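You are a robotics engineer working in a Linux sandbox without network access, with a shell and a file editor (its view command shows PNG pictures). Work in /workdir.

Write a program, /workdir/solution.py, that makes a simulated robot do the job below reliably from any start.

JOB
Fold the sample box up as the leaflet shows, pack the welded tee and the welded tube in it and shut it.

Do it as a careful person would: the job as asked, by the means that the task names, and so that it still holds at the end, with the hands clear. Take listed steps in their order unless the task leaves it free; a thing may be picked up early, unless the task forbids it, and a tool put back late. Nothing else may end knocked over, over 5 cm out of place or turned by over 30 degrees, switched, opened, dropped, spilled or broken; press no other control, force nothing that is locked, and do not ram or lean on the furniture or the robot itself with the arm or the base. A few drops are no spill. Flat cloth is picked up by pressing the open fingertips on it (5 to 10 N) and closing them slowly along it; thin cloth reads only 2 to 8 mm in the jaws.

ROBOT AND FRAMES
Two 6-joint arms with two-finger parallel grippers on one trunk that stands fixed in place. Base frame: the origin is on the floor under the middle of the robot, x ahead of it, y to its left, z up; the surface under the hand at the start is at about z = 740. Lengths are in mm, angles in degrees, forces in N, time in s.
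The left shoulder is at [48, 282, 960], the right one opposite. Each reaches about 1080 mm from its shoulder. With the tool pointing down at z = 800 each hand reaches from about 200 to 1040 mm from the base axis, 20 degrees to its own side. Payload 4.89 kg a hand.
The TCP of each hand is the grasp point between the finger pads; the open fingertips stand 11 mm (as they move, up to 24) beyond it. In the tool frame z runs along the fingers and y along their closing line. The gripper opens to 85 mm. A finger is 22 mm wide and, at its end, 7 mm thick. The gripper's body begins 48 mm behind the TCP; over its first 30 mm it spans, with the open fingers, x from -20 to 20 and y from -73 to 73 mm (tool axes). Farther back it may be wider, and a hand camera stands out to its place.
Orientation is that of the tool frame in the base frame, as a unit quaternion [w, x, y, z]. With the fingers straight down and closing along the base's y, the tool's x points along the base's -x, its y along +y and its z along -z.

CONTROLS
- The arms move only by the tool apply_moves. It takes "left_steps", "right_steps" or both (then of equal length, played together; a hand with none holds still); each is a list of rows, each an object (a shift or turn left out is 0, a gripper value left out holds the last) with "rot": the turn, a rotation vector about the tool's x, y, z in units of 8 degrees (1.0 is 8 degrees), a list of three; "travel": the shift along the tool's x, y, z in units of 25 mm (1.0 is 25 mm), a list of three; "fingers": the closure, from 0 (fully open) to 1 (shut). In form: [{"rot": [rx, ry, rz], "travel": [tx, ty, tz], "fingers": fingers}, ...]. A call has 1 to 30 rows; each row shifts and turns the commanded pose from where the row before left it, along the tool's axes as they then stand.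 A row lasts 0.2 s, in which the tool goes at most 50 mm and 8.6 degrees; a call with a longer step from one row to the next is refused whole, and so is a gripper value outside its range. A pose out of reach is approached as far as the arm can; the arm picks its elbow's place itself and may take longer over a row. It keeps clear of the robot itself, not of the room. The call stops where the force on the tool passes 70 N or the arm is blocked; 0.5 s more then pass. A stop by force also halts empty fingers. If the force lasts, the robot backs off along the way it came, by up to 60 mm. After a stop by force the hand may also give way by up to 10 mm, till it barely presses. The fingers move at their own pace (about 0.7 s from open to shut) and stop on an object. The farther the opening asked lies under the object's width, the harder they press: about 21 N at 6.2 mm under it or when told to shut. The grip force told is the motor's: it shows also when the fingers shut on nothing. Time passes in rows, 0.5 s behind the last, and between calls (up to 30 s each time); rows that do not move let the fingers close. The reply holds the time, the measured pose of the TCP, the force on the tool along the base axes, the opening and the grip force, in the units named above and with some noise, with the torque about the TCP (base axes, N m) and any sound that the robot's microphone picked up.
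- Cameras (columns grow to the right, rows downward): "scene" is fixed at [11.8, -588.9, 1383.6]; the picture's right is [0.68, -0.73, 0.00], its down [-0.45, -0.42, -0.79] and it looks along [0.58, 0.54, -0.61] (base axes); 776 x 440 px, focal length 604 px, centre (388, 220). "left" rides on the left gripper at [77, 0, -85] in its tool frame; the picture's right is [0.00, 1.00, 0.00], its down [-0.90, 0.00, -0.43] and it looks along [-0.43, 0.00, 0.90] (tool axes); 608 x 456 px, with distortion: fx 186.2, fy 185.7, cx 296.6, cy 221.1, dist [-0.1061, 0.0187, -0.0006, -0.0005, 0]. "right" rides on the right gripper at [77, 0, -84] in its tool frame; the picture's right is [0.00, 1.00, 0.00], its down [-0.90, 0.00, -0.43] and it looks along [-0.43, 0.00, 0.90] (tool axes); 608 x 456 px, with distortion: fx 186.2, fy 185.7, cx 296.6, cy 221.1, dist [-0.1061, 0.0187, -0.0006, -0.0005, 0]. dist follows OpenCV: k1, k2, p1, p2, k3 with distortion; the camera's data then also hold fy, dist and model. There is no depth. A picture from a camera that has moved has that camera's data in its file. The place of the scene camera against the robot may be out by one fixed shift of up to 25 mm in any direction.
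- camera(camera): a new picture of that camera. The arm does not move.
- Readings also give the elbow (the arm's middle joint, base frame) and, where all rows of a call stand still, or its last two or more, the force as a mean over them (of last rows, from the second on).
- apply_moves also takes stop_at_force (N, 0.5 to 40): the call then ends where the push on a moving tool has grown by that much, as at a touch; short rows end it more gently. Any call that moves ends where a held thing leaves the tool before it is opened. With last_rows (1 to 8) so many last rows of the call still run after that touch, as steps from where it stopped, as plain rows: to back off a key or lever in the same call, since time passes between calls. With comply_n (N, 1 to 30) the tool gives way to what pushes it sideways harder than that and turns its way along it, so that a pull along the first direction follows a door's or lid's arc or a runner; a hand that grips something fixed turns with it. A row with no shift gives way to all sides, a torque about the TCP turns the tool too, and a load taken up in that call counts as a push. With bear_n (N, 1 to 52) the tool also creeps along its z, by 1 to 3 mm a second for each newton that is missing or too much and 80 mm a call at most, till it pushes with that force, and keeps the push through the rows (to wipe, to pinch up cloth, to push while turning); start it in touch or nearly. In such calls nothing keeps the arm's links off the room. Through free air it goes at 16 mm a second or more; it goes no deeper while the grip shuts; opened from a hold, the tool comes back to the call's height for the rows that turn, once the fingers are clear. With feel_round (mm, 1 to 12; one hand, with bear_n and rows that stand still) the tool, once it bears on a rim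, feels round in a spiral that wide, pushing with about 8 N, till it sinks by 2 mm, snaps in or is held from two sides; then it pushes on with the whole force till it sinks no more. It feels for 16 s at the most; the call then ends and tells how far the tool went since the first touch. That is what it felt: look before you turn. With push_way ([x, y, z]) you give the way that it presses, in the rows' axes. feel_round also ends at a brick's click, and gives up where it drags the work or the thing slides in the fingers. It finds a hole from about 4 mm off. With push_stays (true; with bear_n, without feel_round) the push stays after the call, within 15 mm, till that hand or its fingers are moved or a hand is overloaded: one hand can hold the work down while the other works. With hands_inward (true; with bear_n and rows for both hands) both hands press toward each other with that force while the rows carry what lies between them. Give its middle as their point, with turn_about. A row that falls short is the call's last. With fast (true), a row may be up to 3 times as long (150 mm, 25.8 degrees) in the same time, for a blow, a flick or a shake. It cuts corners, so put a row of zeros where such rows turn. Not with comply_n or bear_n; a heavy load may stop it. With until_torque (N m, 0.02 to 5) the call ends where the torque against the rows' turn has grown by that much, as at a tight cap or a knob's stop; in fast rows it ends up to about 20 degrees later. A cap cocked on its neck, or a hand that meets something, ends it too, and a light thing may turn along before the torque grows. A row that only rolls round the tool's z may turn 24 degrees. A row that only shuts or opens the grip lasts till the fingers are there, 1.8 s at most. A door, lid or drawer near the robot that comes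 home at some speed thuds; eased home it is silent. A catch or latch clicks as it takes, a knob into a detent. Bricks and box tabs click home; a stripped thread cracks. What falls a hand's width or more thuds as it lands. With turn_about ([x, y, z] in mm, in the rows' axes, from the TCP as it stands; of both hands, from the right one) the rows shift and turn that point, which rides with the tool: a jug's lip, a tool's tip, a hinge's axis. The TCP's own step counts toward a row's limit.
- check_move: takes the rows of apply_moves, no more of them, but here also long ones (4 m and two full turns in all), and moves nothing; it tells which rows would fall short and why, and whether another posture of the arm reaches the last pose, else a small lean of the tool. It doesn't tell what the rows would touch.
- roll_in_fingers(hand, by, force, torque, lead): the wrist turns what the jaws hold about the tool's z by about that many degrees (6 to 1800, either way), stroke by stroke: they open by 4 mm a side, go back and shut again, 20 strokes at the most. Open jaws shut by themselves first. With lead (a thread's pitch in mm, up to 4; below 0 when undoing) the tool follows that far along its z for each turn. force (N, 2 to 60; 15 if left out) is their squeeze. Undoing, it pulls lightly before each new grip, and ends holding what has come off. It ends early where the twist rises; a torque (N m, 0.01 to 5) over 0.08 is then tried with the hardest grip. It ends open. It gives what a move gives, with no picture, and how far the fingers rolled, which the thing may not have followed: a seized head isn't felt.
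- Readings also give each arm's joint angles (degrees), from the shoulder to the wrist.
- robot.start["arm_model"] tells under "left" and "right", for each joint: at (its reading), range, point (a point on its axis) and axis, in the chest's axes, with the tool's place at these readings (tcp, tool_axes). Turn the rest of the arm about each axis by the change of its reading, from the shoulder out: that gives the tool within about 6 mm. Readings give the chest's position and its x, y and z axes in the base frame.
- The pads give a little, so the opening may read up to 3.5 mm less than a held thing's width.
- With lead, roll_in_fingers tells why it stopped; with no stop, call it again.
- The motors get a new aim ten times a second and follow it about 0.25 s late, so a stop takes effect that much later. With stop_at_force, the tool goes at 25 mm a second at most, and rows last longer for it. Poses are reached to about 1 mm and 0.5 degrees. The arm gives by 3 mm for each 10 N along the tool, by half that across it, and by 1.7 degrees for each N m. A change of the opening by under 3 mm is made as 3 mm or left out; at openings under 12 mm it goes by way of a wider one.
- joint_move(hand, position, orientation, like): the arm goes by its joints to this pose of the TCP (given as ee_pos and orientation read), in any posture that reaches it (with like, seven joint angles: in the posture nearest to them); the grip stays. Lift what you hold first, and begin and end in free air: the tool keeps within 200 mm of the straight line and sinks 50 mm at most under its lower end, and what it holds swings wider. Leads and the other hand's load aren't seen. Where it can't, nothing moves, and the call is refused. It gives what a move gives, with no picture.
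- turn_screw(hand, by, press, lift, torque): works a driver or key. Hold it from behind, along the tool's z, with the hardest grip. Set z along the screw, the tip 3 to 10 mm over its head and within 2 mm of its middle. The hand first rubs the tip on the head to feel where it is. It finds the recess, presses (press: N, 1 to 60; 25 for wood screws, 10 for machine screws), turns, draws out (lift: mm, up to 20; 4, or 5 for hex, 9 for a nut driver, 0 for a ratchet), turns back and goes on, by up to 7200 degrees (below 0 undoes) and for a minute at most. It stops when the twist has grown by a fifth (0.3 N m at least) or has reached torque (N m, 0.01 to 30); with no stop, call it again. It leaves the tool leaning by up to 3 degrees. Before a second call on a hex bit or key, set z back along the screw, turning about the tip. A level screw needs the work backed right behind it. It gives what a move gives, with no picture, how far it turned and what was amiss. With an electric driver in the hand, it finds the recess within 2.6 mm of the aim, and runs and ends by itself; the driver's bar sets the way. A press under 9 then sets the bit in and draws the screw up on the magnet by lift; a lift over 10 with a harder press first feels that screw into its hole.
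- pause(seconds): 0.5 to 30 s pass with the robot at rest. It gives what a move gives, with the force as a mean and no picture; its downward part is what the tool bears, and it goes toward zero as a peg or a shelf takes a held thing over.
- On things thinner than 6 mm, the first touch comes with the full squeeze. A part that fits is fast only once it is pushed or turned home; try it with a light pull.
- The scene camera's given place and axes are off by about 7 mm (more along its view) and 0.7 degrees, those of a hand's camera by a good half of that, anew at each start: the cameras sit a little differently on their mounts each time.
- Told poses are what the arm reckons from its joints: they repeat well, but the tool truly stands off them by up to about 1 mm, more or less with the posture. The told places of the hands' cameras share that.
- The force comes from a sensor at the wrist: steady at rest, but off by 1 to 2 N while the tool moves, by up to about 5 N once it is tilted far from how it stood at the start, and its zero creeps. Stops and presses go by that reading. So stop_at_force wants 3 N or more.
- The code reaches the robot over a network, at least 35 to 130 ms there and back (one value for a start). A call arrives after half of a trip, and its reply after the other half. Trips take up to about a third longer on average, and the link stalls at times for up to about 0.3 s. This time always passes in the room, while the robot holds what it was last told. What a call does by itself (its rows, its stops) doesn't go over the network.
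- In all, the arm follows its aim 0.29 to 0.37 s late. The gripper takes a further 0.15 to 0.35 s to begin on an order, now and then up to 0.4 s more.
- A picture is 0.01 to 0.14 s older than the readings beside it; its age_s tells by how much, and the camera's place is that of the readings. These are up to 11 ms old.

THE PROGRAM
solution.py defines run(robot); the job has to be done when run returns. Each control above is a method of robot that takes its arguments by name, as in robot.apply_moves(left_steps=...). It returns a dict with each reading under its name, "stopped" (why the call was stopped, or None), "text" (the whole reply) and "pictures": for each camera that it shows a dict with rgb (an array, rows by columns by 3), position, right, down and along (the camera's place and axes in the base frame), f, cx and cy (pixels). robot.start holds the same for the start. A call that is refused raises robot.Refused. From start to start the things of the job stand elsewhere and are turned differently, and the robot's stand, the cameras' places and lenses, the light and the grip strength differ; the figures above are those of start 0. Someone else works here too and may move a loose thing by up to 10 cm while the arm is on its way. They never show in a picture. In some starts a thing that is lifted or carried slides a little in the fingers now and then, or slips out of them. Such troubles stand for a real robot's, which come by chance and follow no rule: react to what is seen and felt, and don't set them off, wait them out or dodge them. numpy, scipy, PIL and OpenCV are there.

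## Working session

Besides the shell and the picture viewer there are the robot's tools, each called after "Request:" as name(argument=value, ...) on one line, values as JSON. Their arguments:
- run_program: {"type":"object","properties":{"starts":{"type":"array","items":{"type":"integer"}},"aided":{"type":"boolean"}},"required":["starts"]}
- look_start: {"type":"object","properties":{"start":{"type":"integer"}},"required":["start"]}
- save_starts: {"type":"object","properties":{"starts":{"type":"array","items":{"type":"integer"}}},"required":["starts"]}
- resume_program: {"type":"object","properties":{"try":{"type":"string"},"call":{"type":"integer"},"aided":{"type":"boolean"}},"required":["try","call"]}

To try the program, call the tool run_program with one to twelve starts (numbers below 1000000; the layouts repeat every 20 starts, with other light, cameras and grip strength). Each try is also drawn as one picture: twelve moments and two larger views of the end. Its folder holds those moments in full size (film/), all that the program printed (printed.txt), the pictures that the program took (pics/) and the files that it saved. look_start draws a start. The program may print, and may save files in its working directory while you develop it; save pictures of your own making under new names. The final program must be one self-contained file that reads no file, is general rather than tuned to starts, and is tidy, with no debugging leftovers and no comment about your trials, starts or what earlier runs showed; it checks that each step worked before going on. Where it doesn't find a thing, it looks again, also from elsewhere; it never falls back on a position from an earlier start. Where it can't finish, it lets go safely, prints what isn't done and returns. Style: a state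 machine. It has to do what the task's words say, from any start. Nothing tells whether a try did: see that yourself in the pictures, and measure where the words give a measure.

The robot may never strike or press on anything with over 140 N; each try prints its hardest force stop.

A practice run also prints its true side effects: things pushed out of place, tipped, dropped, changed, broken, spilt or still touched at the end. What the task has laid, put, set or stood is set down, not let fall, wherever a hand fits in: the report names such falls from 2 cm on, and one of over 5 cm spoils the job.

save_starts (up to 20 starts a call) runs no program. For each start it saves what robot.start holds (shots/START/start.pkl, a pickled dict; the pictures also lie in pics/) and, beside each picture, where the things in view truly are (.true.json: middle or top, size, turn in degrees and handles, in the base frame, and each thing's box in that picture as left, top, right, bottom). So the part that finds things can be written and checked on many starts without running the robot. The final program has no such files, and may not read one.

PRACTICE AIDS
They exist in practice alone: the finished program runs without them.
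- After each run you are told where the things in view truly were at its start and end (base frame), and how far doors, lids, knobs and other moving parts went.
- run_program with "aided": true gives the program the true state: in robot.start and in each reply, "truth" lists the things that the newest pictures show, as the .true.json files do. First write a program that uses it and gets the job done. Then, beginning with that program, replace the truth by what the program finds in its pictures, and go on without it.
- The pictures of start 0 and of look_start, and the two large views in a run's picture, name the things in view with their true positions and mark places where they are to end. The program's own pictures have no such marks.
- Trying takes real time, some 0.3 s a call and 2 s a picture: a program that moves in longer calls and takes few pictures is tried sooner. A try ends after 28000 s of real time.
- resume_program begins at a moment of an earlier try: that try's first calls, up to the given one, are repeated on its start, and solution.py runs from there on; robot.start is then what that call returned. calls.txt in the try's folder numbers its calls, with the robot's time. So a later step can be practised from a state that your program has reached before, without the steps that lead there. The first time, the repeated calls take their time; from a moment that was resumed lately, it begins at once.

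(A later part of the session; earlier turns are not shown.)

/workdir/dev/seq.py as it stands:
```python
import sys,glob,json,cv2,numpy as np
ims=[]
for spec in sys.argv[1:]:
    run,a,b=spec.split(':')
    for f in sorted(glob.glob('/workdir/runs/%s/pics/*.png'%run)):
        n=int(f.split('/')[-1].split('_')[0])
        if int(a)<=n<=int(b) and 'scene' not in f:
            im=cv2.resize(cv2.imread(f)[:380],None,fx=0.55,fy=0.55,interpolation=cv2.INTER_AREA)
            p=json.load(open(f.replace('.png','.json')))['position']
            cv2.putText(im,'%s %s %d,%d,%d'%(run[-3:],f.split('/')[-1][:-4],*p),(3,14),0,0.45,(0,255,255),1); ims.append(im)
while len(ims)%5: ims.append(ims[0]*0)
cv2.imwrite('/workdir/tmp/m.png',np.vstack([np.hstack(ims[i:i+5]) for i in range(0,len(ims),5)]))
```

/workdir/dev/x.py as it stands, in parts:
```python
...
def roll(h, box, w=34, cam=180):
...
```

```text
truly, parts that move: sample box right lid wing turns from 90 (shut) to 0 (open) degrees: 0 at the start, 0 to 172 on the way, 102.7 at the end; sample box right front ear turns from 90 (shut) to 0 (open) degrees: -0 at the start, -68.3 to 155.4 on the way, 89.6 at the end; sample box inner wall turns from 90 (shut) to 0 (open) degrees: 0 at the start, -2.9 to 110.2 on the way, 90.6 at the end; sample box lid turns from 90 (shut) to 0 (open) degrees: 0 at the start, -0.3 to 93.8 on the way, 93.8 at the end; sample box wall top turns from 90 (shut) to 0 (open) degrees: -0 at the start, -0 to 97.9 on the way, 88.6 at the end; sample box lid flap turns from 90 (shut) to 0 (open) degrees: 0 at the start, -5.5 to 99.7 on the way, 85.9 at the end; sample box right back ear turns from 90 (shut) to 0 (open) degrees: 0 at the start, -68.2 to 158.1 on the way, 89.3 at the end; sample box front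 wall turns from 90 (shut) to 0 (open) degrees: -0 at the start, -0.2 to 90.4 on the way, 89.4 at the end
The box is folded, packed and shut.

start 509: the program ran to its end; ended at 1127 s after 467 calls; force stops 0; side effects: none; picture: runs/071_start509/film.png
truly, at the start (base frame, mm): sample box middle [527.0, -54.0, 741.0], turned -15.0 degrees; welded tee middle [608.0, -318.0, 750.0], turned -58.0 degrees; sample box inside top [528.0, -52.0, 743.0], turned -15.0 degrees; welded tube middle [560.0, 356.0, 750.0], turned 169.0 degrees; sample box lid flap middle [606.0, 239.0, 741.0], turned to 0.0 degrees (shut 90.0, open 0.0); sample box lid middle [581.0, 146.0, 741.0], turned to 0.0 degrees (shut 90.0, open 0.0); sample box right lid wing middle [684.0, 122.0, 741.0], turned to 0.0 degrees (shut 90.0, open 0.0); sample box left lid wing middle [480.0, 177.0, 741.0], turned to 0.0 degrees (shut 90.0, open 0.0); sample box right front ear middle [611.0, -188.0, 741.0], turned to -0.0 degrees (shut 90.0, open 0.0); sample box back wall middle [555.0, 49.0, 741.0], turned to -0.0 degrees (shut 90.0, open 0.0); sample box inner wall middle [485.0, -210.0, 741.0], turned to 0.0 degrees (shut 90.0, open 0.0); sample box right back ear middle [667.0, 18.0, 741.0], turned to 0.0 degrees (shut 90.0, open 0.0); sample box wall top middle [492.0, -184.0, 741.0], turned to -0.0 degrees (shut 90.0, open 0.0); leaflet middle [818.0, -101.0, 873.0], turned -86.0 degrees; sample box front wall middle [500.0, -157.0, 741.0], turned to -0.0 degrees (shut 90.0, open 0.0); sample box left back ear middle [443.0, 78.0, 741.0], turned to 0.0 degrees (shut 90.0, open 0.0)
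truly, at the end (base frame, mm): sample box middle [527.0, -39.0, 741.0], turned -2.0 degrees; sample box inside top [527.0, -37.0, 743.0], turned -2.0 degrees; sample box wall top middle [524.0, -117.0, 791.0], turned to 88.5 degrees (shut 90.0, open 0.0); sample box front wall middle [524.0, -121.0, 766.0], turned to 89.4 degrees (shut 90.0, open 0.0); sample box inner wall middle [524.0, -113.0, 767.0], turned to 90.6 degrees (shut 90.0, open 0.0); sample box lid flap middle [524.0, -109.0, 766.0], turned to 85.7 degrees (shut 90.0, open 0.0); sample box lid middle [527.0, -32.0, 788.0], turned to 94.1 degrees (shut 90.0, open 0.0); sample box right side middle [618.0, -42.0, 766.0], turned to 89.6 degrees (shut 90.0, open 0.0); sample box left lid wing middle [444.0, -31.0, 770.0], turned to 102.6 degrees (shut 90.0, open 0.0); sample box left side middle [435.0, -36.0, 766.0], turned to 89.5 degrees (shut 90.0, open 0.0); sample box back wall middle [530.0, 44.0, 766.0], turned to 87.6 degrees (shut 90.0, open 0.0); leaflet middle [818.0, -101.0, 873.0], turned -86.0 degrees; yellow plug middle [543.0, 577.0, 748.0], turned -90.0 degrees
truly, parts that move: sample box lid flap turns from 90 (shut) to 0 (open) degrees: 0 at the start, -2.7 to 100.2 on the way, 85.7 at the end; sample box lid turns from 90 (shut) to 0 (open) degrees: 0 at the start, -0.3 to 94.1 on the way, 94.1 at the end; sample box right lid wing turns from 90 (shut) to 0 (open) degrees: 0 at the start, 0 to 172 on the way, 102.6 at the end; sample box left lid wing turns from 90 (shut) to 0 (open) degrees: 0 at the start, 0 to 172 on the way, 102.6 at the end; sample box right front ear turns from 90 (shut) to 0 (open) degrees: -0 at the start, -65 to 155.3 on the way, 89.6 at the end; sample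 box back wall turns from 90 (shut) to 0 (open) degrees: -0 at the start, -0 to 90.5 on the way, 87.6 at the end; sample box inner wall turns from 90 (shut) to 0 (open) degrees: 0 at the start, -1.8 to 110 on the way, 90.6 at the end; sample box right back ear turns from 90 (shut) to 0 (open) degrees: 0 at the start, -65 to 159.5 on the way, 89.4 at the end
The box is folded, packed and shut.

start 510: the program ran to its end; ended at 1082 s after 445 calls; force stops 0; side effects: none; picture: runs/071_start510/film.png
truly, at the start (base frame, mm): sample box middle [431.0, -48.0, 741.0], turned 10.0 degrees; welded tee middle [561.0, -343.0, 750.0], turned -175.0 degrees; sample box inside top [431.0, -46.0, 743.0], turned 10.0 degrees; welded tube middle [441.0, 414.0, 750.0], turned 70.0 degrees; sample box right front ear middle [564.0, -133.0, 741.0], turned to -0.0 degrees (shut 90.0, open 0.0); sample box inner wall middle [460.0, -207.0, 741.0], turned to -0.0 degrees (shut 90.0, open 0.0); sample box wall top middle [455.0, -180.0, 741.0], turned to -0.0 degrees (shut 90.0, open 0.0); sample box front wall middle [450.0, -152.0, 741.0], turned to -0.0 degrees (shut 90.0, open 0.0); sample box right side middle [545.0, -27.0, 741.0], turned to 0.0 degrees (shut 90.0, open 0.0); sample box left front ear middle [336.0, -174.0, 741.0], turned to -0.0 degrees (shut 90.0, open 0.0); sample box right lid wing middle [497.0, 178.0, 741.0], turned to 0.0 degrees (shut 90.0, open 0.0); leaflet middle [753.0, 26.0, 873.0], turned -96.0 degrees; sample box left side middle [317.0, -69.0, 741.0], turned to -0.0 degrees (shut 90.0, open 0.0); sample box right back ear middle [526.0, 77.0, 741.0], turned to 0.0 degrees (shut 90.0, open 0.0); sample box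 lid flap middle [376.0, 251.0, 741.0], turned to 0.0 degrees (shut 90.0, open 0.0); sample box back wall middle [412.0, 57.0, 741.0], turned to -0.0 degrees (shut 90.0, open 0.0)
truly, at the end (base frame, mm): sample box inside top [475.0, -32.0, 743.0], turned 0.0 degrees; sample box wall top middle [475.0, -113.0, 791.0], turned to 89.3 degrees (shut 90.0, open 0.0); sample box front wall middle [475.0, -116.0, 766.0], turned to 89.4 degrees (shut 90.0, open 0.0); sample box inner wall middle [475.0, -109.0, 766.0], turned to 89.9 degrees (shut 90.0, open 0.0); sample box lid flap middle [475.0, -104.0, 767.0], turned to 86.1 degrees (shut 90.0, open 0.0); sample box lid middle [475.0, -27.0, 789.0], turned to 93.6 degrees (shut 90.0, open 0.0); sample box right side middle [566.0, -33.0, 766.0], turned to 89.4 degrees (shut 90.0, open 0.0); sample box left lid wing middle [392.0, -31.0, 770.0], turned to 102.5 degrees (shut 90.0, open 0.0); sample box left side middle [383.0, -35.0, 766.0], turned to 89.4 degrees (shut 90.0, open 0.0); sample box back wall middle [474.0, 49.0, 766.0], turned to 87.6 degrees (shut 90.0, open 0.0); sample box left back ear middle [410.0, 44.0, 766.0], turned to 89.4 degrees (shut 90.0, open 0.0); leaflet middle [753.0, 26.0, 873.0], turned -96.0 degrees
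truly, parts that move: sample box right front ear turns from 90 (shut) to 0 (open) degrees: -0 at the start, -69.4 to 156.9 on the way, 89.6 at the end; sample box inner wall turns from 90 (shut) to 0 (open) degrees: -0 at the start, -3.6 to 110.3 on the way, 89.9 at the end; sample box wall top turns from 90 (shut) to 0 (open) degrees: -0 at the start, -0 to 97.9 on the way, 89.3 at the end; sample box front wall turns from 90 (shut) to 0 (open) degrees: -0 at the start, -0.2 to 90.7 on the way, 89.4 at the end; sample box right side turns from 90 (shut) to 0 (open) degrees: 0 at the start, 0 to 158 on the way, 89.4 at the end; sample box left front ear turns from 90 (shut) to 0 (open) degrees: -0 at the start, -67.3 to 158.7 on the way, 89.6 at the end; sample box right lid wing turns from 90 (shut) to 0 (open) degrees: 0 at the start, 0 to 172 on the way, 102.6 at the end; sample box left side turns from 90 (shut) to 0 (open) degrees: -0 at the start, -0 to 157.3 on the way, 89.4 at the end
The box is folded, packed and shut.

start 517: the program ran to its end; ended at 1059 s after 432 calls; force stops 0; side effects: none; picture: runs/071_start517/film.png
truly, at the start (base frame, mm): sample box middle [468.0, -58.0, 741.0], turned -13.0 degrees; welded tee middle [469.0, -381.0, 750.0], turned -105.0 degrees; sample box inside top [468.0, -56.0, 743.0], turned -13.0 degrees; welded tube middle [552.0, 345.0, 750.0], turned -148.0 degrees; sample box right front ear middle [557.0, -189.0, 741.0], turned to -0.0 degrees (shut 90.0, open 0.0); sample box inner wall middle [432.0, -215.0, 741.0], turned to 0.0 degrees (shut 90.0, open 0.0); sample box wall top middle [438.0, -188.0, 741.0], turned to -0.0 degrees (shut 90.0, open 0.0); sample box front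 wall middle [444.0, -161.0, 741.0], turned to -0.0 degrees (shut 90.0, open 0.0); sample box right side middle [581.0, -84.0, 741.0], turned to 0.0 degrees (shut 90.0, open 0.0); sample box lid middle [515.0, 144.0, 741.0], turned to 0.0 degrees (shut 90.0, open 0.0); sample box right lid wing middle [619.0, 123.0, 741.0], turned to 0.0 degrees (shut 90.0, open 0.0); sample box lid flap middle [536.0, 238.0, 741.0], turned to 0.0 degrees (shut 90.0, open 0.0); sample box back wall middle [492.0, 46.0, 741.0], turned to -0.0 degrees (shut 90.0, open 0.0); sample box left front ear middle [331.0, -136.0, 741.0], turned to -0.0 degrees (shut 90.0, open 0.0); sample box left lid wing middle [412.0, 171.0, 741.0], turned to 0.0 degrees (shut 90.0, open 0.0); sample box right back ear middle [605.0, 19.0, 741.0], turned to 0.0 degrees (shut 90.0, open 0.0)
truly, at the end (base frame, mm): sample box middle [475.0, -40.0, 741.0], turned -1.0 degrees; sample box inside top [475.0, -39.0, 743.0], turned -1.0 degrees; sample box wall top middle [473.0, -119.0, 791.0], turned to 84.3 degrees (shut 90.0, open 0.0); sample box front wall middle [473.0, -122.0, 766.0], turned to 89.4 degrees (shut 90.0, open 0.0); sample box inner wall middle [474.0, -115.0, 767.0], turned to 94.8 degrees (shut 90.0, open 0.0); sample box lid flap middle [474.0, -110.0, 767.0], turned to 86.0 degrees (shut 90.0, open 0.0); sample box lid middle [475.0, -33.0, 789.0], turned to 93.7 degrees (shut 90.0, open 0.0); sample box right side middle [567.0, -42.0, 766.0], turned to 89.5 degrees (shut 90.0, open 0.0); sample box left lid wing middle [392.0, -34.0, 770.0], turned to 102.5 degrees (shut 90.0, open 0.0); sample box left side middle [383.0, -38.0, 766.0], turned to 89.5 degrees (shut 90.0, open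 0.0); sample box back wall middle [477.0, 42.0, 766.0], turned to 87.6 degrees (shut 90.0, open 0.0); leaflet middle [768.0, -8.0, 873.0], turned -93.0 degrees; yellow plug middle [493.0, 576.0, 748.0], turned -90.0 degrees
truly, parts that move: sample box right front ear turns from 90 (shut) to 0 (open) degrees: -0 at the start, -68.5 to 157.3 on the way, 89.6 at the end; sample box inner wall turns from 90 (shut) to 0 (open) degrees: 0 at the start, -3 to 108.8 on the way, 94.8 at the end; sample box wall top turns from 90 (shut) to 0 (open) degrees: -0 at the start, -0 to 98.2 on the way, 84.3 at the end; sample box front wall turns from 90 (shut) to 0 (open) degrees: -0 at the start, -0.2 to 90.5 on the way, 89.4 at the end; sample box right side turns from 90 (shut) to 0 (open) degrees: 0 at the start, 0 to 157.7 on the way, 89.5 at the end; sample box lid turns from 90 (shut) to 0 (open) degrees: 0 at the start, -0.3 to 93.7 on the way, 93.7 at the end; sample box right lid wing turns from 90 (shut) to 0 (open) degrees: 0 at the start, 0 to 172 on the way, 102.5 at the end; sample box lid flap turns from 90 (shut) to 0 (open) degrees: 0 at the start, -3.3 to 98.4 on the way, 86 at the end
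The box is folded, packed and shut.

start 518: the program ran to its end; ended at 1099 s after 437 calls; force stops 0; side effects: none; picture: runs/071_start518/film.png
truly, at the start (base frame, mm): sample box middle [394.0, 18.0, 741.0], turned 17.0 degrees; welded tee middle [628.0, -315.0, 750.0], turned -76.0 degrees; sample box inside top [394.0, 20.0, 743.0], turned 17.0 degrees; welded tube middle [455.0, 382.0, 750.0], turned -95.0 degrees; sample box inner wall middle [440.0, -137.0, 741.0], turned to -0.0 degrees (shut 90.0, open 0.0); sample box right front ear middle [536.0, -52.0, 741.0], turned to -0.0 degrees (shut 90.0, open 0.0); sample box wall top middle [433.0, -110.0, 741.0], turned to -0.0 degrees (shut 90.0, open 0.0); sample box front wall middle [425.0, -84.0, 741.0], turned to -0.0 degrees (shut 90.0, open 0.0); sample box right lid wing middle [436.0, 250.0, 741.0], turned to 0.0 degrees (shut 90.0, open 0.0); leaflet middle [707.0, 61.0, 873.0], turned -88.0 degrees; sample box right back ear middle [475.0, 153.0, 741.0], turned to 0.0 degrees (shut 90.0, open 0.0); sample box right side middle [506.0, 51.0, 741.0], turned to 0.0 degrees (shut 90.0, open 0.0); sample box lid middle [335.0, 217.0, 741.0], turned to -0.0 degrees (shut 90.0, open 0.0); sample box lid flap middle [308.0, 309.0, 741.0], turned to 0.0 degrees (shut 90.0, open 0.0); sample box left front ear middle [314.0, -118.0, 741.0], turned to -0.0 degrees (shut 90.0, open 0.0); sample box back wall middle [364.0, 120.0, 741.0], turned to -0.0 degrees (shut 90.0, open 0.0)
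truly, at the end (base frame, mm): sample box inside top [425.0, -1.0, 743.0], turned 0.0 degrees; sample box wall top middle [426.0, -81.0, 791.0], turned to 88.5 degrees (shut 90.0, open 0.0); sample box front wall middle [426.0, -85.0, 766.0], turned to 89.4 degrees (shut 90.0, open 0.0); sample box inner wall middle [426.0, -78.0, 767.0], turned to 90.6 degrees (shut 90.0, open 0.0); sample box lid flap middle [426.0, -73.0, 766.0], turned to 85.8 degrees (shut 90.0, open 0.0); sample box lid middle [425.0, 4.0, 789.0], turned to 93.9 degrees (shut 90.0, open 0.0); sample box right lid wing middle [508.0, 2.0, 770.0], turned to 102.7 degrees (shut 90.0, open 0.0); sample box right side middle [517.0, -2.0, 766.0], turned to 89.5 degrees (shut 90.0, open 0.0); sample box left lid wing middle [342.0, 1.0, 770.0], turned to 102.5 degrees (shut 90.0, open 0.0); sample box left side middle [334.0, -4.0, 766.0], turned to 89.5 degrees (shut 90.0, open 0.0); sample box back wall middle [425.0, 80.0, 766.0], turned to 87.6 degrees (shut 90.0, open 0.0); sample box left back ear middle [360.0, 75.0, 766.0], turned to 89.4 degrees (shut 90.0, open 0.0); leaflet middle [707.0, 61.0, 873.0], turned -88.0 degrees
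truly, parts that move: sample box inner wall turns from 90 (shut) to 0 (open) degrees: -0 at the start, -2.3 to 109.1 on the way, 90.6 at the end; sample box right front ear turns from 90 (shut) to 0 (open) degrees: -0 at the start, -67.5 to 156 on the way, 89.6 at the end; sample box wall top turns from 90 (shut) to 0 (open) degrees: -0 at the start, -0 to 98.5 on the way, 88.5 at the end; sample box front wall turns from 90 (shut) to 0 (open) degrees: -0 at the start, -0.2 to 90.5 on the way, 89.4 at the end; sample box right lid wing turns from 90 (shut) to 0 (open) degrees: 0 at the start, 0 to 172 on the way, 102.7 at the end; sample box right back ear turns from 90 (shut) to 0 (open) degrees: 0 at the start, -67.4 to 158.2 on the way, 89.4 at the end; sample box right side turns from 90 (shut) to 0 (open) degrees: 0 at the start, 0 to 157.4 on the way, 89.5 at the end; sample box lid turns from 90 (shut) to 0 (open) degrees: -0 at the start, -0.3 to 93.9 on the way, 93.9 at the end
The box is folded, packed and shut.

start 519: the program ran to its end; ended at 1155 s after 473 calls; force stops 0; side effects: none; picture: runs/071_start519/film.png
truly, at the start (base frame, mm): sample box middle [428.0, 109.0, 741.0], turned 22.0 degrees; welded tee middle [576.0, -271.0, 750.0], turned 50.0 degrees; sample box inside top [428.0, 111.0, 743.0], turned 22.0 degrees; welded tube middle [515.0, 446.0, 750.0], turned -58.0 degrees; sample box inner wall middle [489.0, -41.0, 741.0], turned to -0.0 degrees (shut 90.0, open 0.0); sample box wall top middle [478.0, -15.0, 741.0], turned to -0.0 degrees (shut 90.0, open 0.0); sample box front wall middle [468.0, 11.0, 741.0], turned to -0.0 degrees (shut 90.0, open 0.0); sample box right front ear middle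 [576.0, 53.0, 741.0], turned to -0.0 degrees (shut 90.0, open 0.0); sample box right lid wing middle [448.0, 344.0, 741.0], turned to 0.0 degrees (shut 90.0, open 0.0); sample box left front ear middle [361.0, -34.0, 741.0], turned to -0.0 degrees (shut 90.0, open 0.0); sample box right back ear middle [497.0, 251.0, 741.0], turned to 0.0 degrees (shut 90.0, open 0.0); leaflet middle [710.0, 145.0, 873.0], turned -91.0 degrees; yellow plug middle [443.0, 676.0, 748.0], turned -90.0 degrees; sample box right side middle [536.0, 153.0, 741.0], turned to 0.0 degrees (shut 90.0, open 0.0); sample box left side middle [321.0, 66.0, 741.0], turned to 0.0 degrees (shut 90.0, open 0.0); sample box lid flap middle [315.0, 391.0, 741.0], turned to 0.0 degrees (shut 90.0, open 0.0)
truly, at the end (base frame, mm): sample box middle [426.0, 2.0, 741.0], turned 0.0 degrees; sample box inside top [426.0, 3.0, 743.0], turned 0.0 degrees; sample box wall top middle [427.0, -77.0, 790.0], turned to 92.6 degrees (shut 90.0, open 0.0); sample box front wall middle [427.0, -80.0, 766.0], turned to 89.4 degrees (shut 90.0, open 0.0); sample box inner wall middle [427.0, -73.0, 766.0], turned to 86.5 degrees (shut 90.0, open 0.0); sample box lid flap middle [427.0, -68.0, 767.0], turned to 85.9 degrees (shut 90.0, open 0.0); sample box lid middle [426.0, 9.0, 789.0], turned to 93.8 degrees (shut 90.0, open 0.0); sample box right lid wing middle [509.0, 7.0, 770.0], turned to 102.5 degrees (shut 90.0, open 0.0); sample box right side middle [518.0, 3.0, 766.0], turned to 89.5 degrees (shut 90.0, open 0.0); sample box left lid wing middle [343.0, 5.0, 770.0], turned to 102.4 degrees (shut 90.0, open 0.0); sample box left side middle [334.0, 1.0, 766.0], turned to 89.5 degrees (shut 90.0, open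 0.0); sample box back wall middle [425.0, 84.0, 766.0], turned to 87.6 degrees (shut 90.0, open 0.0); leaflet middle [710.0, 145.0, 873.0], turned -91.0 degrees
truly, parts that move: sample box inner wall turns from 90 (shut) to 0 (open) degrees: -0 at the start, -5.6 to 109.1 on the way, 86.5 at the end; sample box wall top turns from 90 (shut) to 0 (open) degrees: -0 at the start, -0 to 98.5 on the way, 92.6 at the end; sample box front wall turns from 90 (shut) to 0 (open) degrees: -0 at the start, -0.1 to 90.6 on the way, 89.4 at the end; sample box right front ear turns from 90 (shut) to 0 (open) degrees: -0 at the start, -69.5 to 159.1 on the way, 89.6 at the end; sample box right lid wing turns from 90 (shut) to 0 (open) degrees: 0 at the start, 0 to 172 on the way, 102.5 at the end; sample box left front ear turns from 90 (shut) to 0 (open) degrees: -0 at the start, -68.6 to 157.7 on the way, 89.6 at the end; sample box right back ear turns from 90 (shut) to 0 (open) degrees: 0 at the start, -69.5 to 158 on the way, 89.4 at the end; sample box right side turns from 90 (shut) to 0 (open) degrees: 0 at the start, 0 to 158 on the way, 89.5 at the end
The box is folded, packed and shut.
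```

```bash
cd /workdir; cp solution.py tmp/final_071.py; grep pause runs/071_start504/calls.txt | head -16 | tr '\n' ';'; python3 dev/seq.py 071_start504:200:400
```

```text
104 196.8 s pause;112 231.8 s pause;143 302.6 s pause;151 339.2 s pause;214 511.8 s pause;224 537.7 s pause;233 566.3 s pause;249 612.1 s pause;255 629.3 s pause;261 646.6 s pause;265 651.3 s pause;269 657.4 s pause;287 710.2 s pause;303 754.1 s pause;309 771.5 s pause;315 788.9 s pause;
```

View /workdir/tmp/m.png

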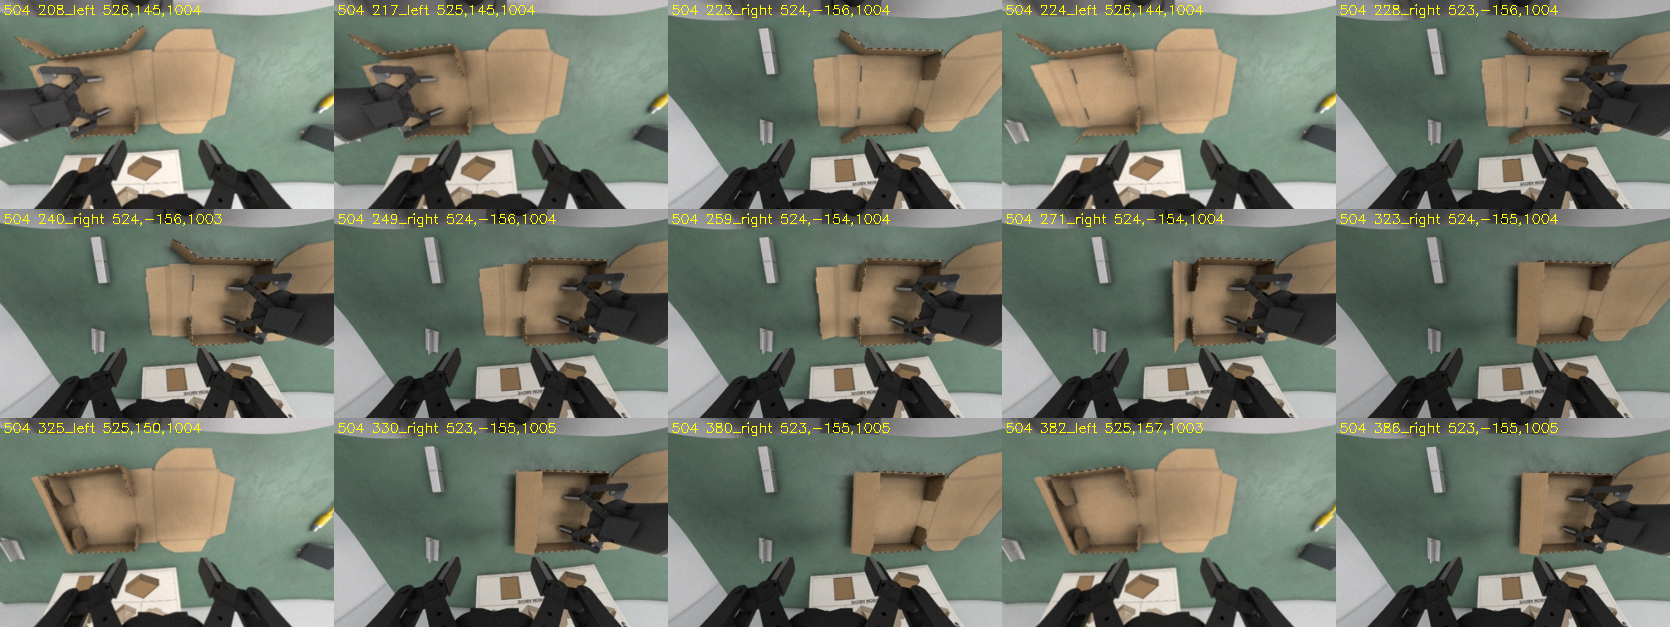

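View /workdir/runs/071_start504/film.png

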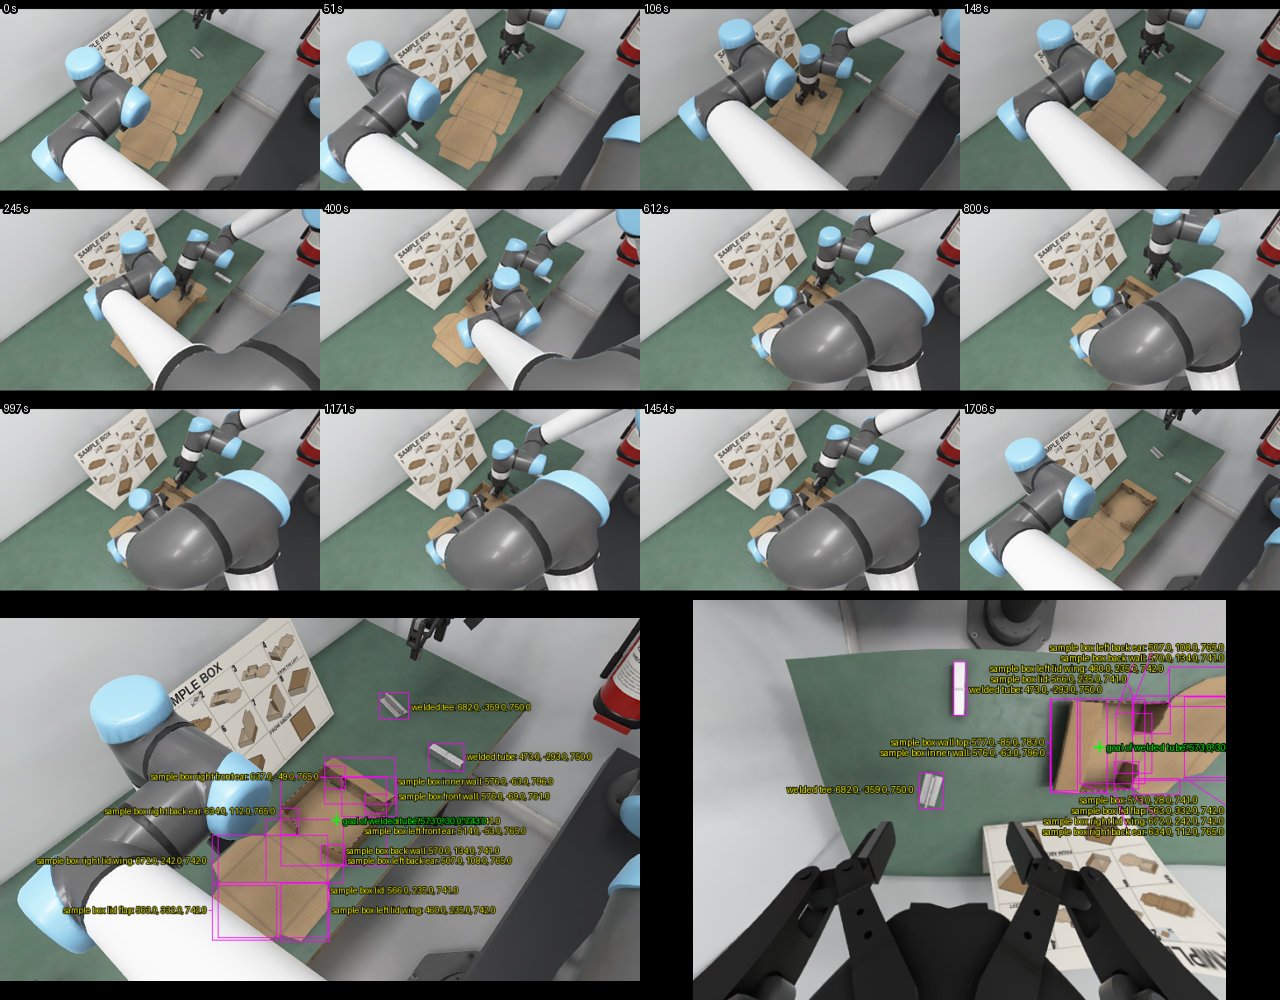

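```bash
cd /workdir && sed -n 212,250p runs/071_start504/calls.txt | tr '\n' ';'; cat > dev/peek.py <<'E'
import numpy as np
from scipy.spatial.transform import Rotation
def run(robot):
    s = robot.start; T = {}
    for camera in ('left', 'right', 'scene'):
        T.update({t['name'].replace('sample box ', ''): t for t in robot.camera(camera=camera)['truth']})
    b = T['sample box']; Rb = Rotation.from_euler('z', b['yaw'], degrees=True).as_matrix()
    print('box', b['centre'], b['yaw'], {k: t['now'] for k, t in T.items() if 'now' in t and abs(t['now']) > 1})
    for h in ('left', 'right'):
        R = Rotation.from_quat(np.roll(s[h + '_orientation'], -1)).as_matrix(); w = s[h + '_gripper_width']
        tip = np.array(s[h + '_ee_pos']) + R[:, 2] * (np.sqrt(57.15 ** 2 - (w / 2 - 4.9) ** 2) - 32.9)
        print(h, 'tip', ((tip - [*b['centre'][:2], 740]) @ Rb).round(1), 'w', w, 'F', s[h + '_wrist_force'])
E
cp dev/peek.py solution.py; echo; for d in runs/051_start100 runs/051_start104 runs/050_start110; do sed -n '/== front_wall/,/== back_wall/p' $d/log.txt | grep -E 'top=|inner=|front=|crease_front|roll_front' | cut -c1-150; echo; done
```

```text
212 503.2 s apply_moves;213 508.2 s apply_moves;214 511.8 s pause;215 513.7 s apply_moves;216 515.0 s apply_moves;217 516.6 s apply_moves;218 516.7 s camera;219 519.6 s apply_moves;220 521.7 s apply_moves;221 523.6 s apply_moves;222 527.8 s apply_moves;223 532.1 s apply_moves;224 537.7 s pause;225 539.5 s apply_moves;226 541.6 s apply_moves;227 542.9 s apply_moves;228 544.7 s apply_moves;229 544.8 s camera;230 546.9 s apply_moves;231 549.6 s apply_moves;232 555.8 s apply_moves;233 566.3 s pause;234 569.2 s apply_moves;235 572.1 s apply_moves;236 573.5 s apply_moves;237 577.6 s apply_moves;238 581.5 s apply_moves;239 583.8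 s apply_moves;240 585.5 s apply_moves;241 587.5 s apply_moves;242 589.8 s apply_moves;243 592.3 s apply_moves;244 594.6 s apply_moves;245 597.5 s apply_moves;246 598.8 s apply_moves;247 600.1 s apply_moves;248 601.6 s apply_moves;249 612.1 s pause;250 613.8 s apply_moves;
#247 566s scoop.bear r tip 0 -173 37 F 0 -9 3 w0 oF -4 4 38 | top=31 inner=15 @472,-29,741/-1/0 
#248 pause | top=42
#249 572s fold.scoop r tip 0 -190 37 F -0 0 0 w0 oF -5 4 38 | top=18 inner=0 
#252 575s look F q0.87 472,-29/-0.7 x-0.4 y-0.3 yaw+0.3 top=18(18) inner=4(0)
#254 580s slip_in.touch r tip 0 -150 21 F -1 0 1 w40 oF -4 3 38 | front=3 top=21 
#255 582s fold.raise_front r tip -0 -148 22 F -0 8 2 w3 oF -4 3 38 | top=33 inner=12 
#256 586s fold.raise_front r tip -0 -126 59 F 2 3 -6 w3 oF -5 3 38 | front=45 top=22 inner=2 @472,-30,741/-1/0 
#257 590s fold.raise_front r tip -0 -82 75 F -0 -5 -2 w3 oF -5 3 38 | front=89 top=9 inner=-6 fe-=89 fe+=89 
#259 598s fold.raise_front r tip 0 -81 76 F 0 -1 0 w25 oF -4 3 38 | front=76 top=19 inner=1 fe-=88 fe+=88 
#260 600s fold.raise_front r tip -0 -121 64 F -1 1 0 w25 oF -4 3 38 | front=49 fe-=84 fe+=84 
#263 603s look F q0.89 472,-29/-0.7 x-1.1 y+1.1 yaw+0.3 front=49(49) top=19(19) inner=3(1)
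#264 605s crease_front.fly r tip -1 -164 84 F -1 0 1 w0 oF -5 3 39 |  
#265 608s inner_wall.crease_front r tip -0 -89 84 F -1 -0 2 w0 oF -4 3 38 | front=76 top=29 inner=5 fe-=88 fe+=88 
#266 614s inner_wall.crease_front r tip 0 -49 53 F -1 1 6 w0 oF -4 3 38 | front=91 top=81 inner=11 fe-=95 fe+=95 
#267 pause | top=84 inner=9
#268 627s inner_wall.crease_front r tip -0 -61 77 F -0 1 2 w0 oF -4 2 38 | front=78 top=61 inner=4 fe-=89 fe+=89 
#269 630s inner_wall.crease_front r tip -1 -135 77 F -0 1 1 w0 oF -4 2 38 | front=52 top=48 inner=2 fe-=86 fe+=86 
#270 632s roll_front.fly r tip -0 -153 54 F -1 2 2 w34 oF -4 2 38 |  
#271 636s inner_wall.roll_front r tip -0 -71 55 F -1 1 3 w34 oF -4 2 39 | front=90 top=56 fe-=90 fe+=90 
#272 640s inner_wall.roll_front r tip 0 -68 29 F 0 2 7 w36 oF -4 2 38 | side-=90 side+=90 top=98 inner=39 
#273 642s roll_front.grip r tip 0 -70 28 F -1 -2 7 w27 oF -4 2 38 | inner=42 
#274 644s inner_wall.roll_front r tip 1 -70 17 F 2 -0 -0 w27 oF -4 3 38 | inner=52 ['stopped in row 4 (right hand): the held thing left the tool; the 
#275 646s inner_wall.roll_front r tip 0 -70 13 F 1 0 -3 w27 oF -4 2 38 | inner=56 ['stopped in row 5 (right hand): the held thing left the tool; the c
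#276 647s inner_wall.roll_front r tip 1 -72 12 F -1 3 3 w26 oF -4 2 38 | inner=59 
#277 649s roll_front.grip r tip 1 -74 12 F -0 -1 2 w21 oF -4 3 38 | front=89 top=87 inner=76 
#278 652s inner_wall.roll_front r tip 1 -77 12 F 1 1 4 w15 oF -4 2 38 | top=73 inner=99 
#279 654s inner_wall.roll_front r tip 1 -79 12 F 2 0 -4 w9 oF -4 2 38 | inner=108 
#280 657s roll_front.grip r tip 0 -79 13 F -0 -0 0 w30 oF -4 2 38 | top=78 inner=101 
#281 658s roll_front.fly r tip 0 -78 104 F -0 -1 -0 w30 oF -3 3 37 |  
#283 661s seat_front.bear r tip 0 -75 51 F -3 2 18 w0 oF -4 3 39 | top=94 inner=86 ['heard: click, click']
#289 677s look F q0.82 471,-30/-1.3 x-2.9 y+0.2 yaw-0.3 front=91(89) top=88(94) inner=92(86)

#211 502s scoop.bear r tip 0 -173 38 F 0 -9 3 w0 oF -5 3 38 | top=31 inner=16 @571,-6,741/1/0 
#212 pause | top=36 inner=22
#213 508s fold.scoop r tip -0 -189 37 F 0 -0 -0 w0 oF -6 3 39 | top=16 inner=6 
#216 511s look F q0.86 570,-5/1.5 x-1.1 y+0.8 yaw+0.5 top=19(16) inner=5(6)
#219 518s fold.raise_front r tip 0 -149 22 F 0 4 0 w3 oF -6 3 38 | front=3 top=27 inner=18 
#220 522s fold.raise_front r tip 0 -126 59 F 1 -1 -6 w3 oF -6 3 38 | front=44 top=19 inner=7 
#221 527s fold.raise_front r tip 0 -82 76 F 0 -5 -1 w3 oF -6 3 38 | side+=86 front=89 top=7 inner=-5 fe-=89 fe+=90 
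#223 534s fold.raise_front r tip -0 -81 76 F 0 -2 0 w25 oF -5 3 38 | front=75 top=17 inner=2 fe-=88 fe+=88 
#224 536s fold.raise_front r tip 0 -122 65 F -0 -1 -0 w25 oF -5 3 38 | front=49 fe-=85 fe+=84 
#227 539s look F q0.75 571,-5/1.4 x-0.5 y+1.3 yaw+0.4 front=49(49) top=19(17) inner=2(2)
#228 541s crease_front.fly r tip 0 -164 84 F -0 -1 -0 w0 oF -5 2 39 |  
#229 544s inner_wall.crease_front r tip -0 -90 83 F 0 -2 -0 w0 oF -5 1 39 | front=76 top=25 inner=7 fe-=88 fe+=88 
#230 550s inner_wall.crease_front r tip 0 -50 53 F 1 -0 5 w0 oF -4 2 39 | side+=88 front=91 top=79 inner=14 fe-=95 fe+=95 
#231 pause | side-=88 top=82 inner=12
#232 564s inner_wall.crease_front r tip -0 -62 76 F -0 -1 -0 w0 oF -4 1 39 | front=79 top=59 inner=6 fe-=89 fe+=89 
#233 566s inner_wall.crease_front r tip -0 -136 76 F -0 -0 -0 w0 oF -4 2 39 | front=52 top=47 inner=3 fe-=86 fe+=86 
#234 568s roll_front.fly r tip 0 -153 54 F -1 -1 -1 w34 oF -4 2 39 |  
#235 573s inner_wall.roll_front r tip -0 -72 54 F -1 -2 1 w34 oF -5 1 40 | front=90 top=55 fe-=90 fe+=90 @572,-6,741/1/0 
#236 577s inner_wall.roll_front r tip 1 -69 29 F -1 2 7 w35 oF -5 2 39 | side-=90 side+=90 top=98 inner=39 
#237 580s roll_front.grip r tip 1 -70 28 F -0 -0 6 w27 oF -3 -0 38 | inner=42 
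#238 582s inner_wall.roll_front r tip 0 -71 12 F 1 2 0 w27 oF -4 0 38 | inner=58 ['stopped in row 7 (right hand): the held thing left the tool; the co
#239 583s inner_wall.roll_front r tip 1 -72 11 F 0 6 2 w27 oF -3 0 38 | inner=60 
#240 585s roll_front.grip r tip 1 -74 11 F 2 -1 3 w20 oF -3 0 38 | top=81 inner=85 
#241 588s inner_wall.roll_front r tip 1 -79 11 F -0 -3 6 w9 oF -3 0 38 | top=71 inner=109 
#242 590s inner_wall.roll_front r tip 1 -79 11 F 2 -0 -2 w9 oF -3 -0 38 |  
#243 592s roll_front.grip r tip 0 -79 12 F -0 -0 0 w30 oF -3 -0 38 | top=78 inner=102 
#244 594s roll_front.fly r tip 0 -78 102 F 0 0 -1 w30 oF -3 0 38 |  
#246 596s seat_front.bear r tip -0 -76 52 F -5 -1 18 w0 oF -3 -0 38 | top=87 inner=92 ['heard: click, click']
#252 615s look F q0.73 570,-5/1.0 x-1.9 y+0.6 yaw-0.0 front=90(89) top=87(89) inner=92(91)

#217 514s scoop.bear r tip 0 -174 38 F -1 -9 3 w0 oF -3 2 41 | top=29 inner=15 @470,-31,741/1/0 
#218 pause | top=40
#219 520s fold.scoop r tip 0 -191 37 F 1 0 -0 w0 oF -3 2 41 | top=17 inner=0 
#222 522s look F q0.94 470,-30/0.5 x+0.2 y+0.7 yaw-0.5 top=17(17) inner=2(0)
#224 528s slip_in.touch r tip 0 -151 21 F 3 -2 -1 w40 oF -3 2 41 | front=2 top=20 inner=2 
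#225 530s fold.raise_front r tip 0 -148 21 F 3 7 -0 w3 oF -2 1 40 | top=33 inner=12 
#226 534s fold.raise_front r tip 0 -126 59 F 2 4 -9 w3 oF -3 1 41 | front=45 top=22 inner=3 
#227 538s fold.raise_front r tip -0 -82 75 F -0 -4 -6 w3 oF -3 1 41 | front=89 top=8 inner=-6 fe-=89 fe+=89 
#229 546s fold.raise_front r tip 1 -82 75 F 1 -1 0 w25 oF -3 1 41 | front=75 top=18 inner=1 fe-=88 fe+=88 
#230 548s fold.raise_front r tip 0 -122 64 F 1 -1 -0 w25 oF -3 1 41 | front=49 fe-=84 fe+=84 
#233 551s look F q0.82 471,-30/0.5 x+0.7 y+0.8 yaw-0.5 front=49(49) top=18(18) inner=3(1)
#234 553s crease_front.fly r tip 0 -164 84 F 2 -1 0 w0 oF -3 0 40 |  
#235 556s inner_wall.crease_front r tip 0 -90 83 F 2 -1 1 w0 oF -3 0 41 | front=76 top=28 inner=5 fe-=88 fe+=88 
#236 562s inner_wall.crease_front r tip 0 -50 52 F 2 -0 5 w0 oF -3 1 41 | side+=88 front=91 top=82 inner=11 fe-=95 fe+=95 
#237 pause | side-=89 top=84 inner=9
#238 576s inner_wall.crease_front r tip -0 -62 76 F 1 -1 0 w0 oF -2 1 41 | front=79 top=61 inner=4 fe-=89 fe+=89 
#239 578s inner_wall.crease_front r tip 1 -136 77 F 1 0 -0 w0 oF -3 1 40 | front=52 top=49 inner=2 fe-=86 fe+=86 
#240 580s roll_front.fly r tip 1 -153 54 F 3 -1 -0 w34 oF -3 1 41 |  
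#241 584s inner_wall.roll_front r tip -0 -72 55 F 4 -2 0 w34 oF -3 0 40 | front=90 top=56 fe-=90 fe+=90 
#242 588s inner_wall.roll_front r tip 1 -69 29 F 1 2 7 w36 oF -2 0 40 | side+=90 top=98 inner=40 
#243 590s roll_front.grip r tip 1 -70 26 F 1 -1 4 w26 oF -3 0 40 | inner=46 
#244 592s inner_wall.roll_front r tip 0 -71 12 F 0 5 5 w25 oF -2 0 40 | inner=58 
#245 595s roll_front.grip r tip 1 -73 12 F 1 -3 5 w21 oF -2 1 40 | top=88 inner=74 
#246 597s inner_wall.roll_front r tip 1 -76 12 F -2 1 9 w17 oF -3 0 40 | top=77 inner=93 
#247 600s inner_wall.roll_front r tip 1 -79 12 F 4 -3 1 w9 oF -3 0 41 | top=72 inner=108 
#248 603s roll_front.grip r tip 0 -79 13 F 1 0 0 w30 oF -3 0 40 | top=78 inner=101 
#249 604s roll_front.fly r tip -0 -78 103 F 1 -0 -1 w30 oF -2 1 40 |  
#251 607s seat_front.bear r tip 1 -75 51 F -2 -0 19 w0 oF -2 0 40 | top=92 inner=87 ['heard: click, click']
#257 624s look F q0.82 469,-31/-0.2 x-1.3 y+0.2 yaw-1.2 front=91(89) top=88(92) inner=92(87)
```

Request:
resume_program(try="071_start504", call=233, aided=true)

```text
start 504: the program ran to its end; ended at 567 s after 3 calls; force stops 0; side effects: lab box is still touched; lab box inner is still touched; picture: runs/072_start504/film.png
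truly, at the start (base frame, mm): sample box middle [600.0, -7.0, 741.0], turned 16.0 degrees; welded tee middle [682.0, -359.0, 750.0], turned 163.0 degrees; sample box inside top [600.0, -5.0, 743.0], turned 16.0 degrees; welded tube middle [711.0, 364.0, 750.0], turned -1.0 degrees; sample box lid flap middle [516.0, 285.0, 741.0], turned to 0.0 degrees (shut 90.0, open 0.0); sample box right lid wing middle [644.0, 225.0, 741.0], turned to 0.0 degrees (shut 90.0, open 0.0); sample box lid middle [543.0, 193.0, 741.0], turned to 0.0 degrees (shut 90.0, open 0.0); sample box inner wall middle [645.0, -162.0, 741.0], turned to 0.0 degrees (shut 90.0, open 0.0); sample box wall top middle [637.0, -135.0, 741.0], turned to -0.0 degrees (shut 90.0, open 0.0); sample box left lid wing middle [440.0, 166.0, 741.0], turned to 0.0 degrees (shut 90.0, open 0.0); sample box front wall middle [630.0, -109.0, 741.0], turned to -0.0 degrees (shut 90.0, open 0.0); sample box right back ear middle [682.0, 127.0, 741.0], turned to 0.0 degrees (shut 90.0, open 0.0); sample box back wall middle [571.0, 96.0, 741.0], turned to -0.0 degrees (shut 90.0, open 0.0); sample box left front ear middle [518.0, -142.0, 741.0], turned to -0.0 degrees (shut 90.0, open 0.0); sample box right front ear middle [741.0, -78.0, 741.0], turned to -0.0 degrees (shut 90.0, open 0.0); sample box left back ear middle [460.0, 63.0, 741.0], turned to 0.0 degrees (shut 90.0, open 0.0)
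truly, at the end (base frame, mm): sample box middle [571.0, -6.0, 741.0], turned 2.0 degrees; welded tee middle [682.0, -359.0, 750.0], turned 163.0 degrees; sample box inside top [571.0, -4.0, 743.0], turned 2.0 degrees; welded tube middle [473.0, -293.0, 750.0], turned 0.0 degrees; sample box inner wall middle [573.0, -58.0, 791.0], turned to 52.5 degrees (shut 90.0, open 0.0); sample box wall top middle [574.0, -84.0, 793.0], turned to 46.8 degrees (shut 90.0, open 0.0); sample box front wall middle [574.0, -87.0, 766.0], turned to 90.7 degrees (shut 90.0, open 0.0); sample box left front ear middle [510.0, -85.0, 768.0], turned to 92.7 degrees (shut 90.0, open 0.0); sample box right front ear middle [638.0, -80.0, 768.0], turned to 93.3 degrees (shut 90.0, open 0.0); sample box back wall middle [567.0, 100.0, 741.0], turned to 0.3 degrees (shut 90.0, open 0.0); sample box left back ear middle [502.0, 73.0, 768.0], turned to 82.4 degrees (shut 90.0, open 0.0); sample box right back ear middle [634.0, 78.0, 768.0], turned to 82.6 degrees (shut 90.0, open 0.0); sample box left side middle [478.0, -10.0, 766.0], turned to 85.6 degrees (shut 90.0, open 0.0); sample box right side middle [665.0, -3.0, 766.0], turned to 85.0 degrees (shut 90.0, open 0.0); sample box lid middle [563.0, 201.0, 742.0], turned to -0.3 degrees (shut 90.0, open 0.0); sample box right lid wing middle [669.0, 208.0, 742.0], turned to 0.1 degrees (shut 90.0, open 0.0)
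truly, parts that move: sample box lid flap turns from 90 (shut) to 0 (open) degrees: 0 at the start, 0 to 0.2 on the way, 0.2 at the end; sample box right lid wing turns from 90 (shut) to 0 (open) degrees: 0 at the start, 0 to 0.2 on the way, 0.1 at the end; sample box lid turns from 90 (shut) to 0 (open) degrees: 0 at the start, -0.3 to 0 on the way, -0.3 at the end; sample box inner wall turns from 90 (shut) to 0 (open) degrees: 0 at the start, -0.1 to 61 on the way, 52.5 at the end; sample box wall top turns from 90 (shut) to 0 (open) degrees: -0 at the start, -0 to 46.8 on the way, 46.8 at the end; sample box left lid wing turns from 90 (shut) to 0 (open) degrees: 0 at the start, 0 to 0.3 on the way, 0.2 at the end; sample box front wall turns from 90 (shut) to 0 (open) degrees: -0 at the start, -0.3 to 90.7 on the way, 90.7 at the end; sample box right back ear turns from 90 (shut) to 0 (open) degrees: 0 at the start, -68.1 to 157.3 on the way, 82.6 at the end
box [571.0, -6.0, 741.0] 2.0 {'inner wall': 52.5, 'wall top': 46.8, 'front wall': 90.7, 'left front ear': 92.7, 'right front ear': 93.3, 'left back ear': 82.4, 'right back ear': 82.6, 'left side': 85.6, 'right side': 85.0}
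left tip [-0.5 15.4  8.6] w 71.2 F [-3.0, 1.1, 40.9]
right tip [ -0.6 -48.8  52.7] w 0.0 F [3.2, -1.0, 5.2]
```

```bash
cd /workdir && cp tmp/final_071.py solution.py
```

```text
(no output)
```

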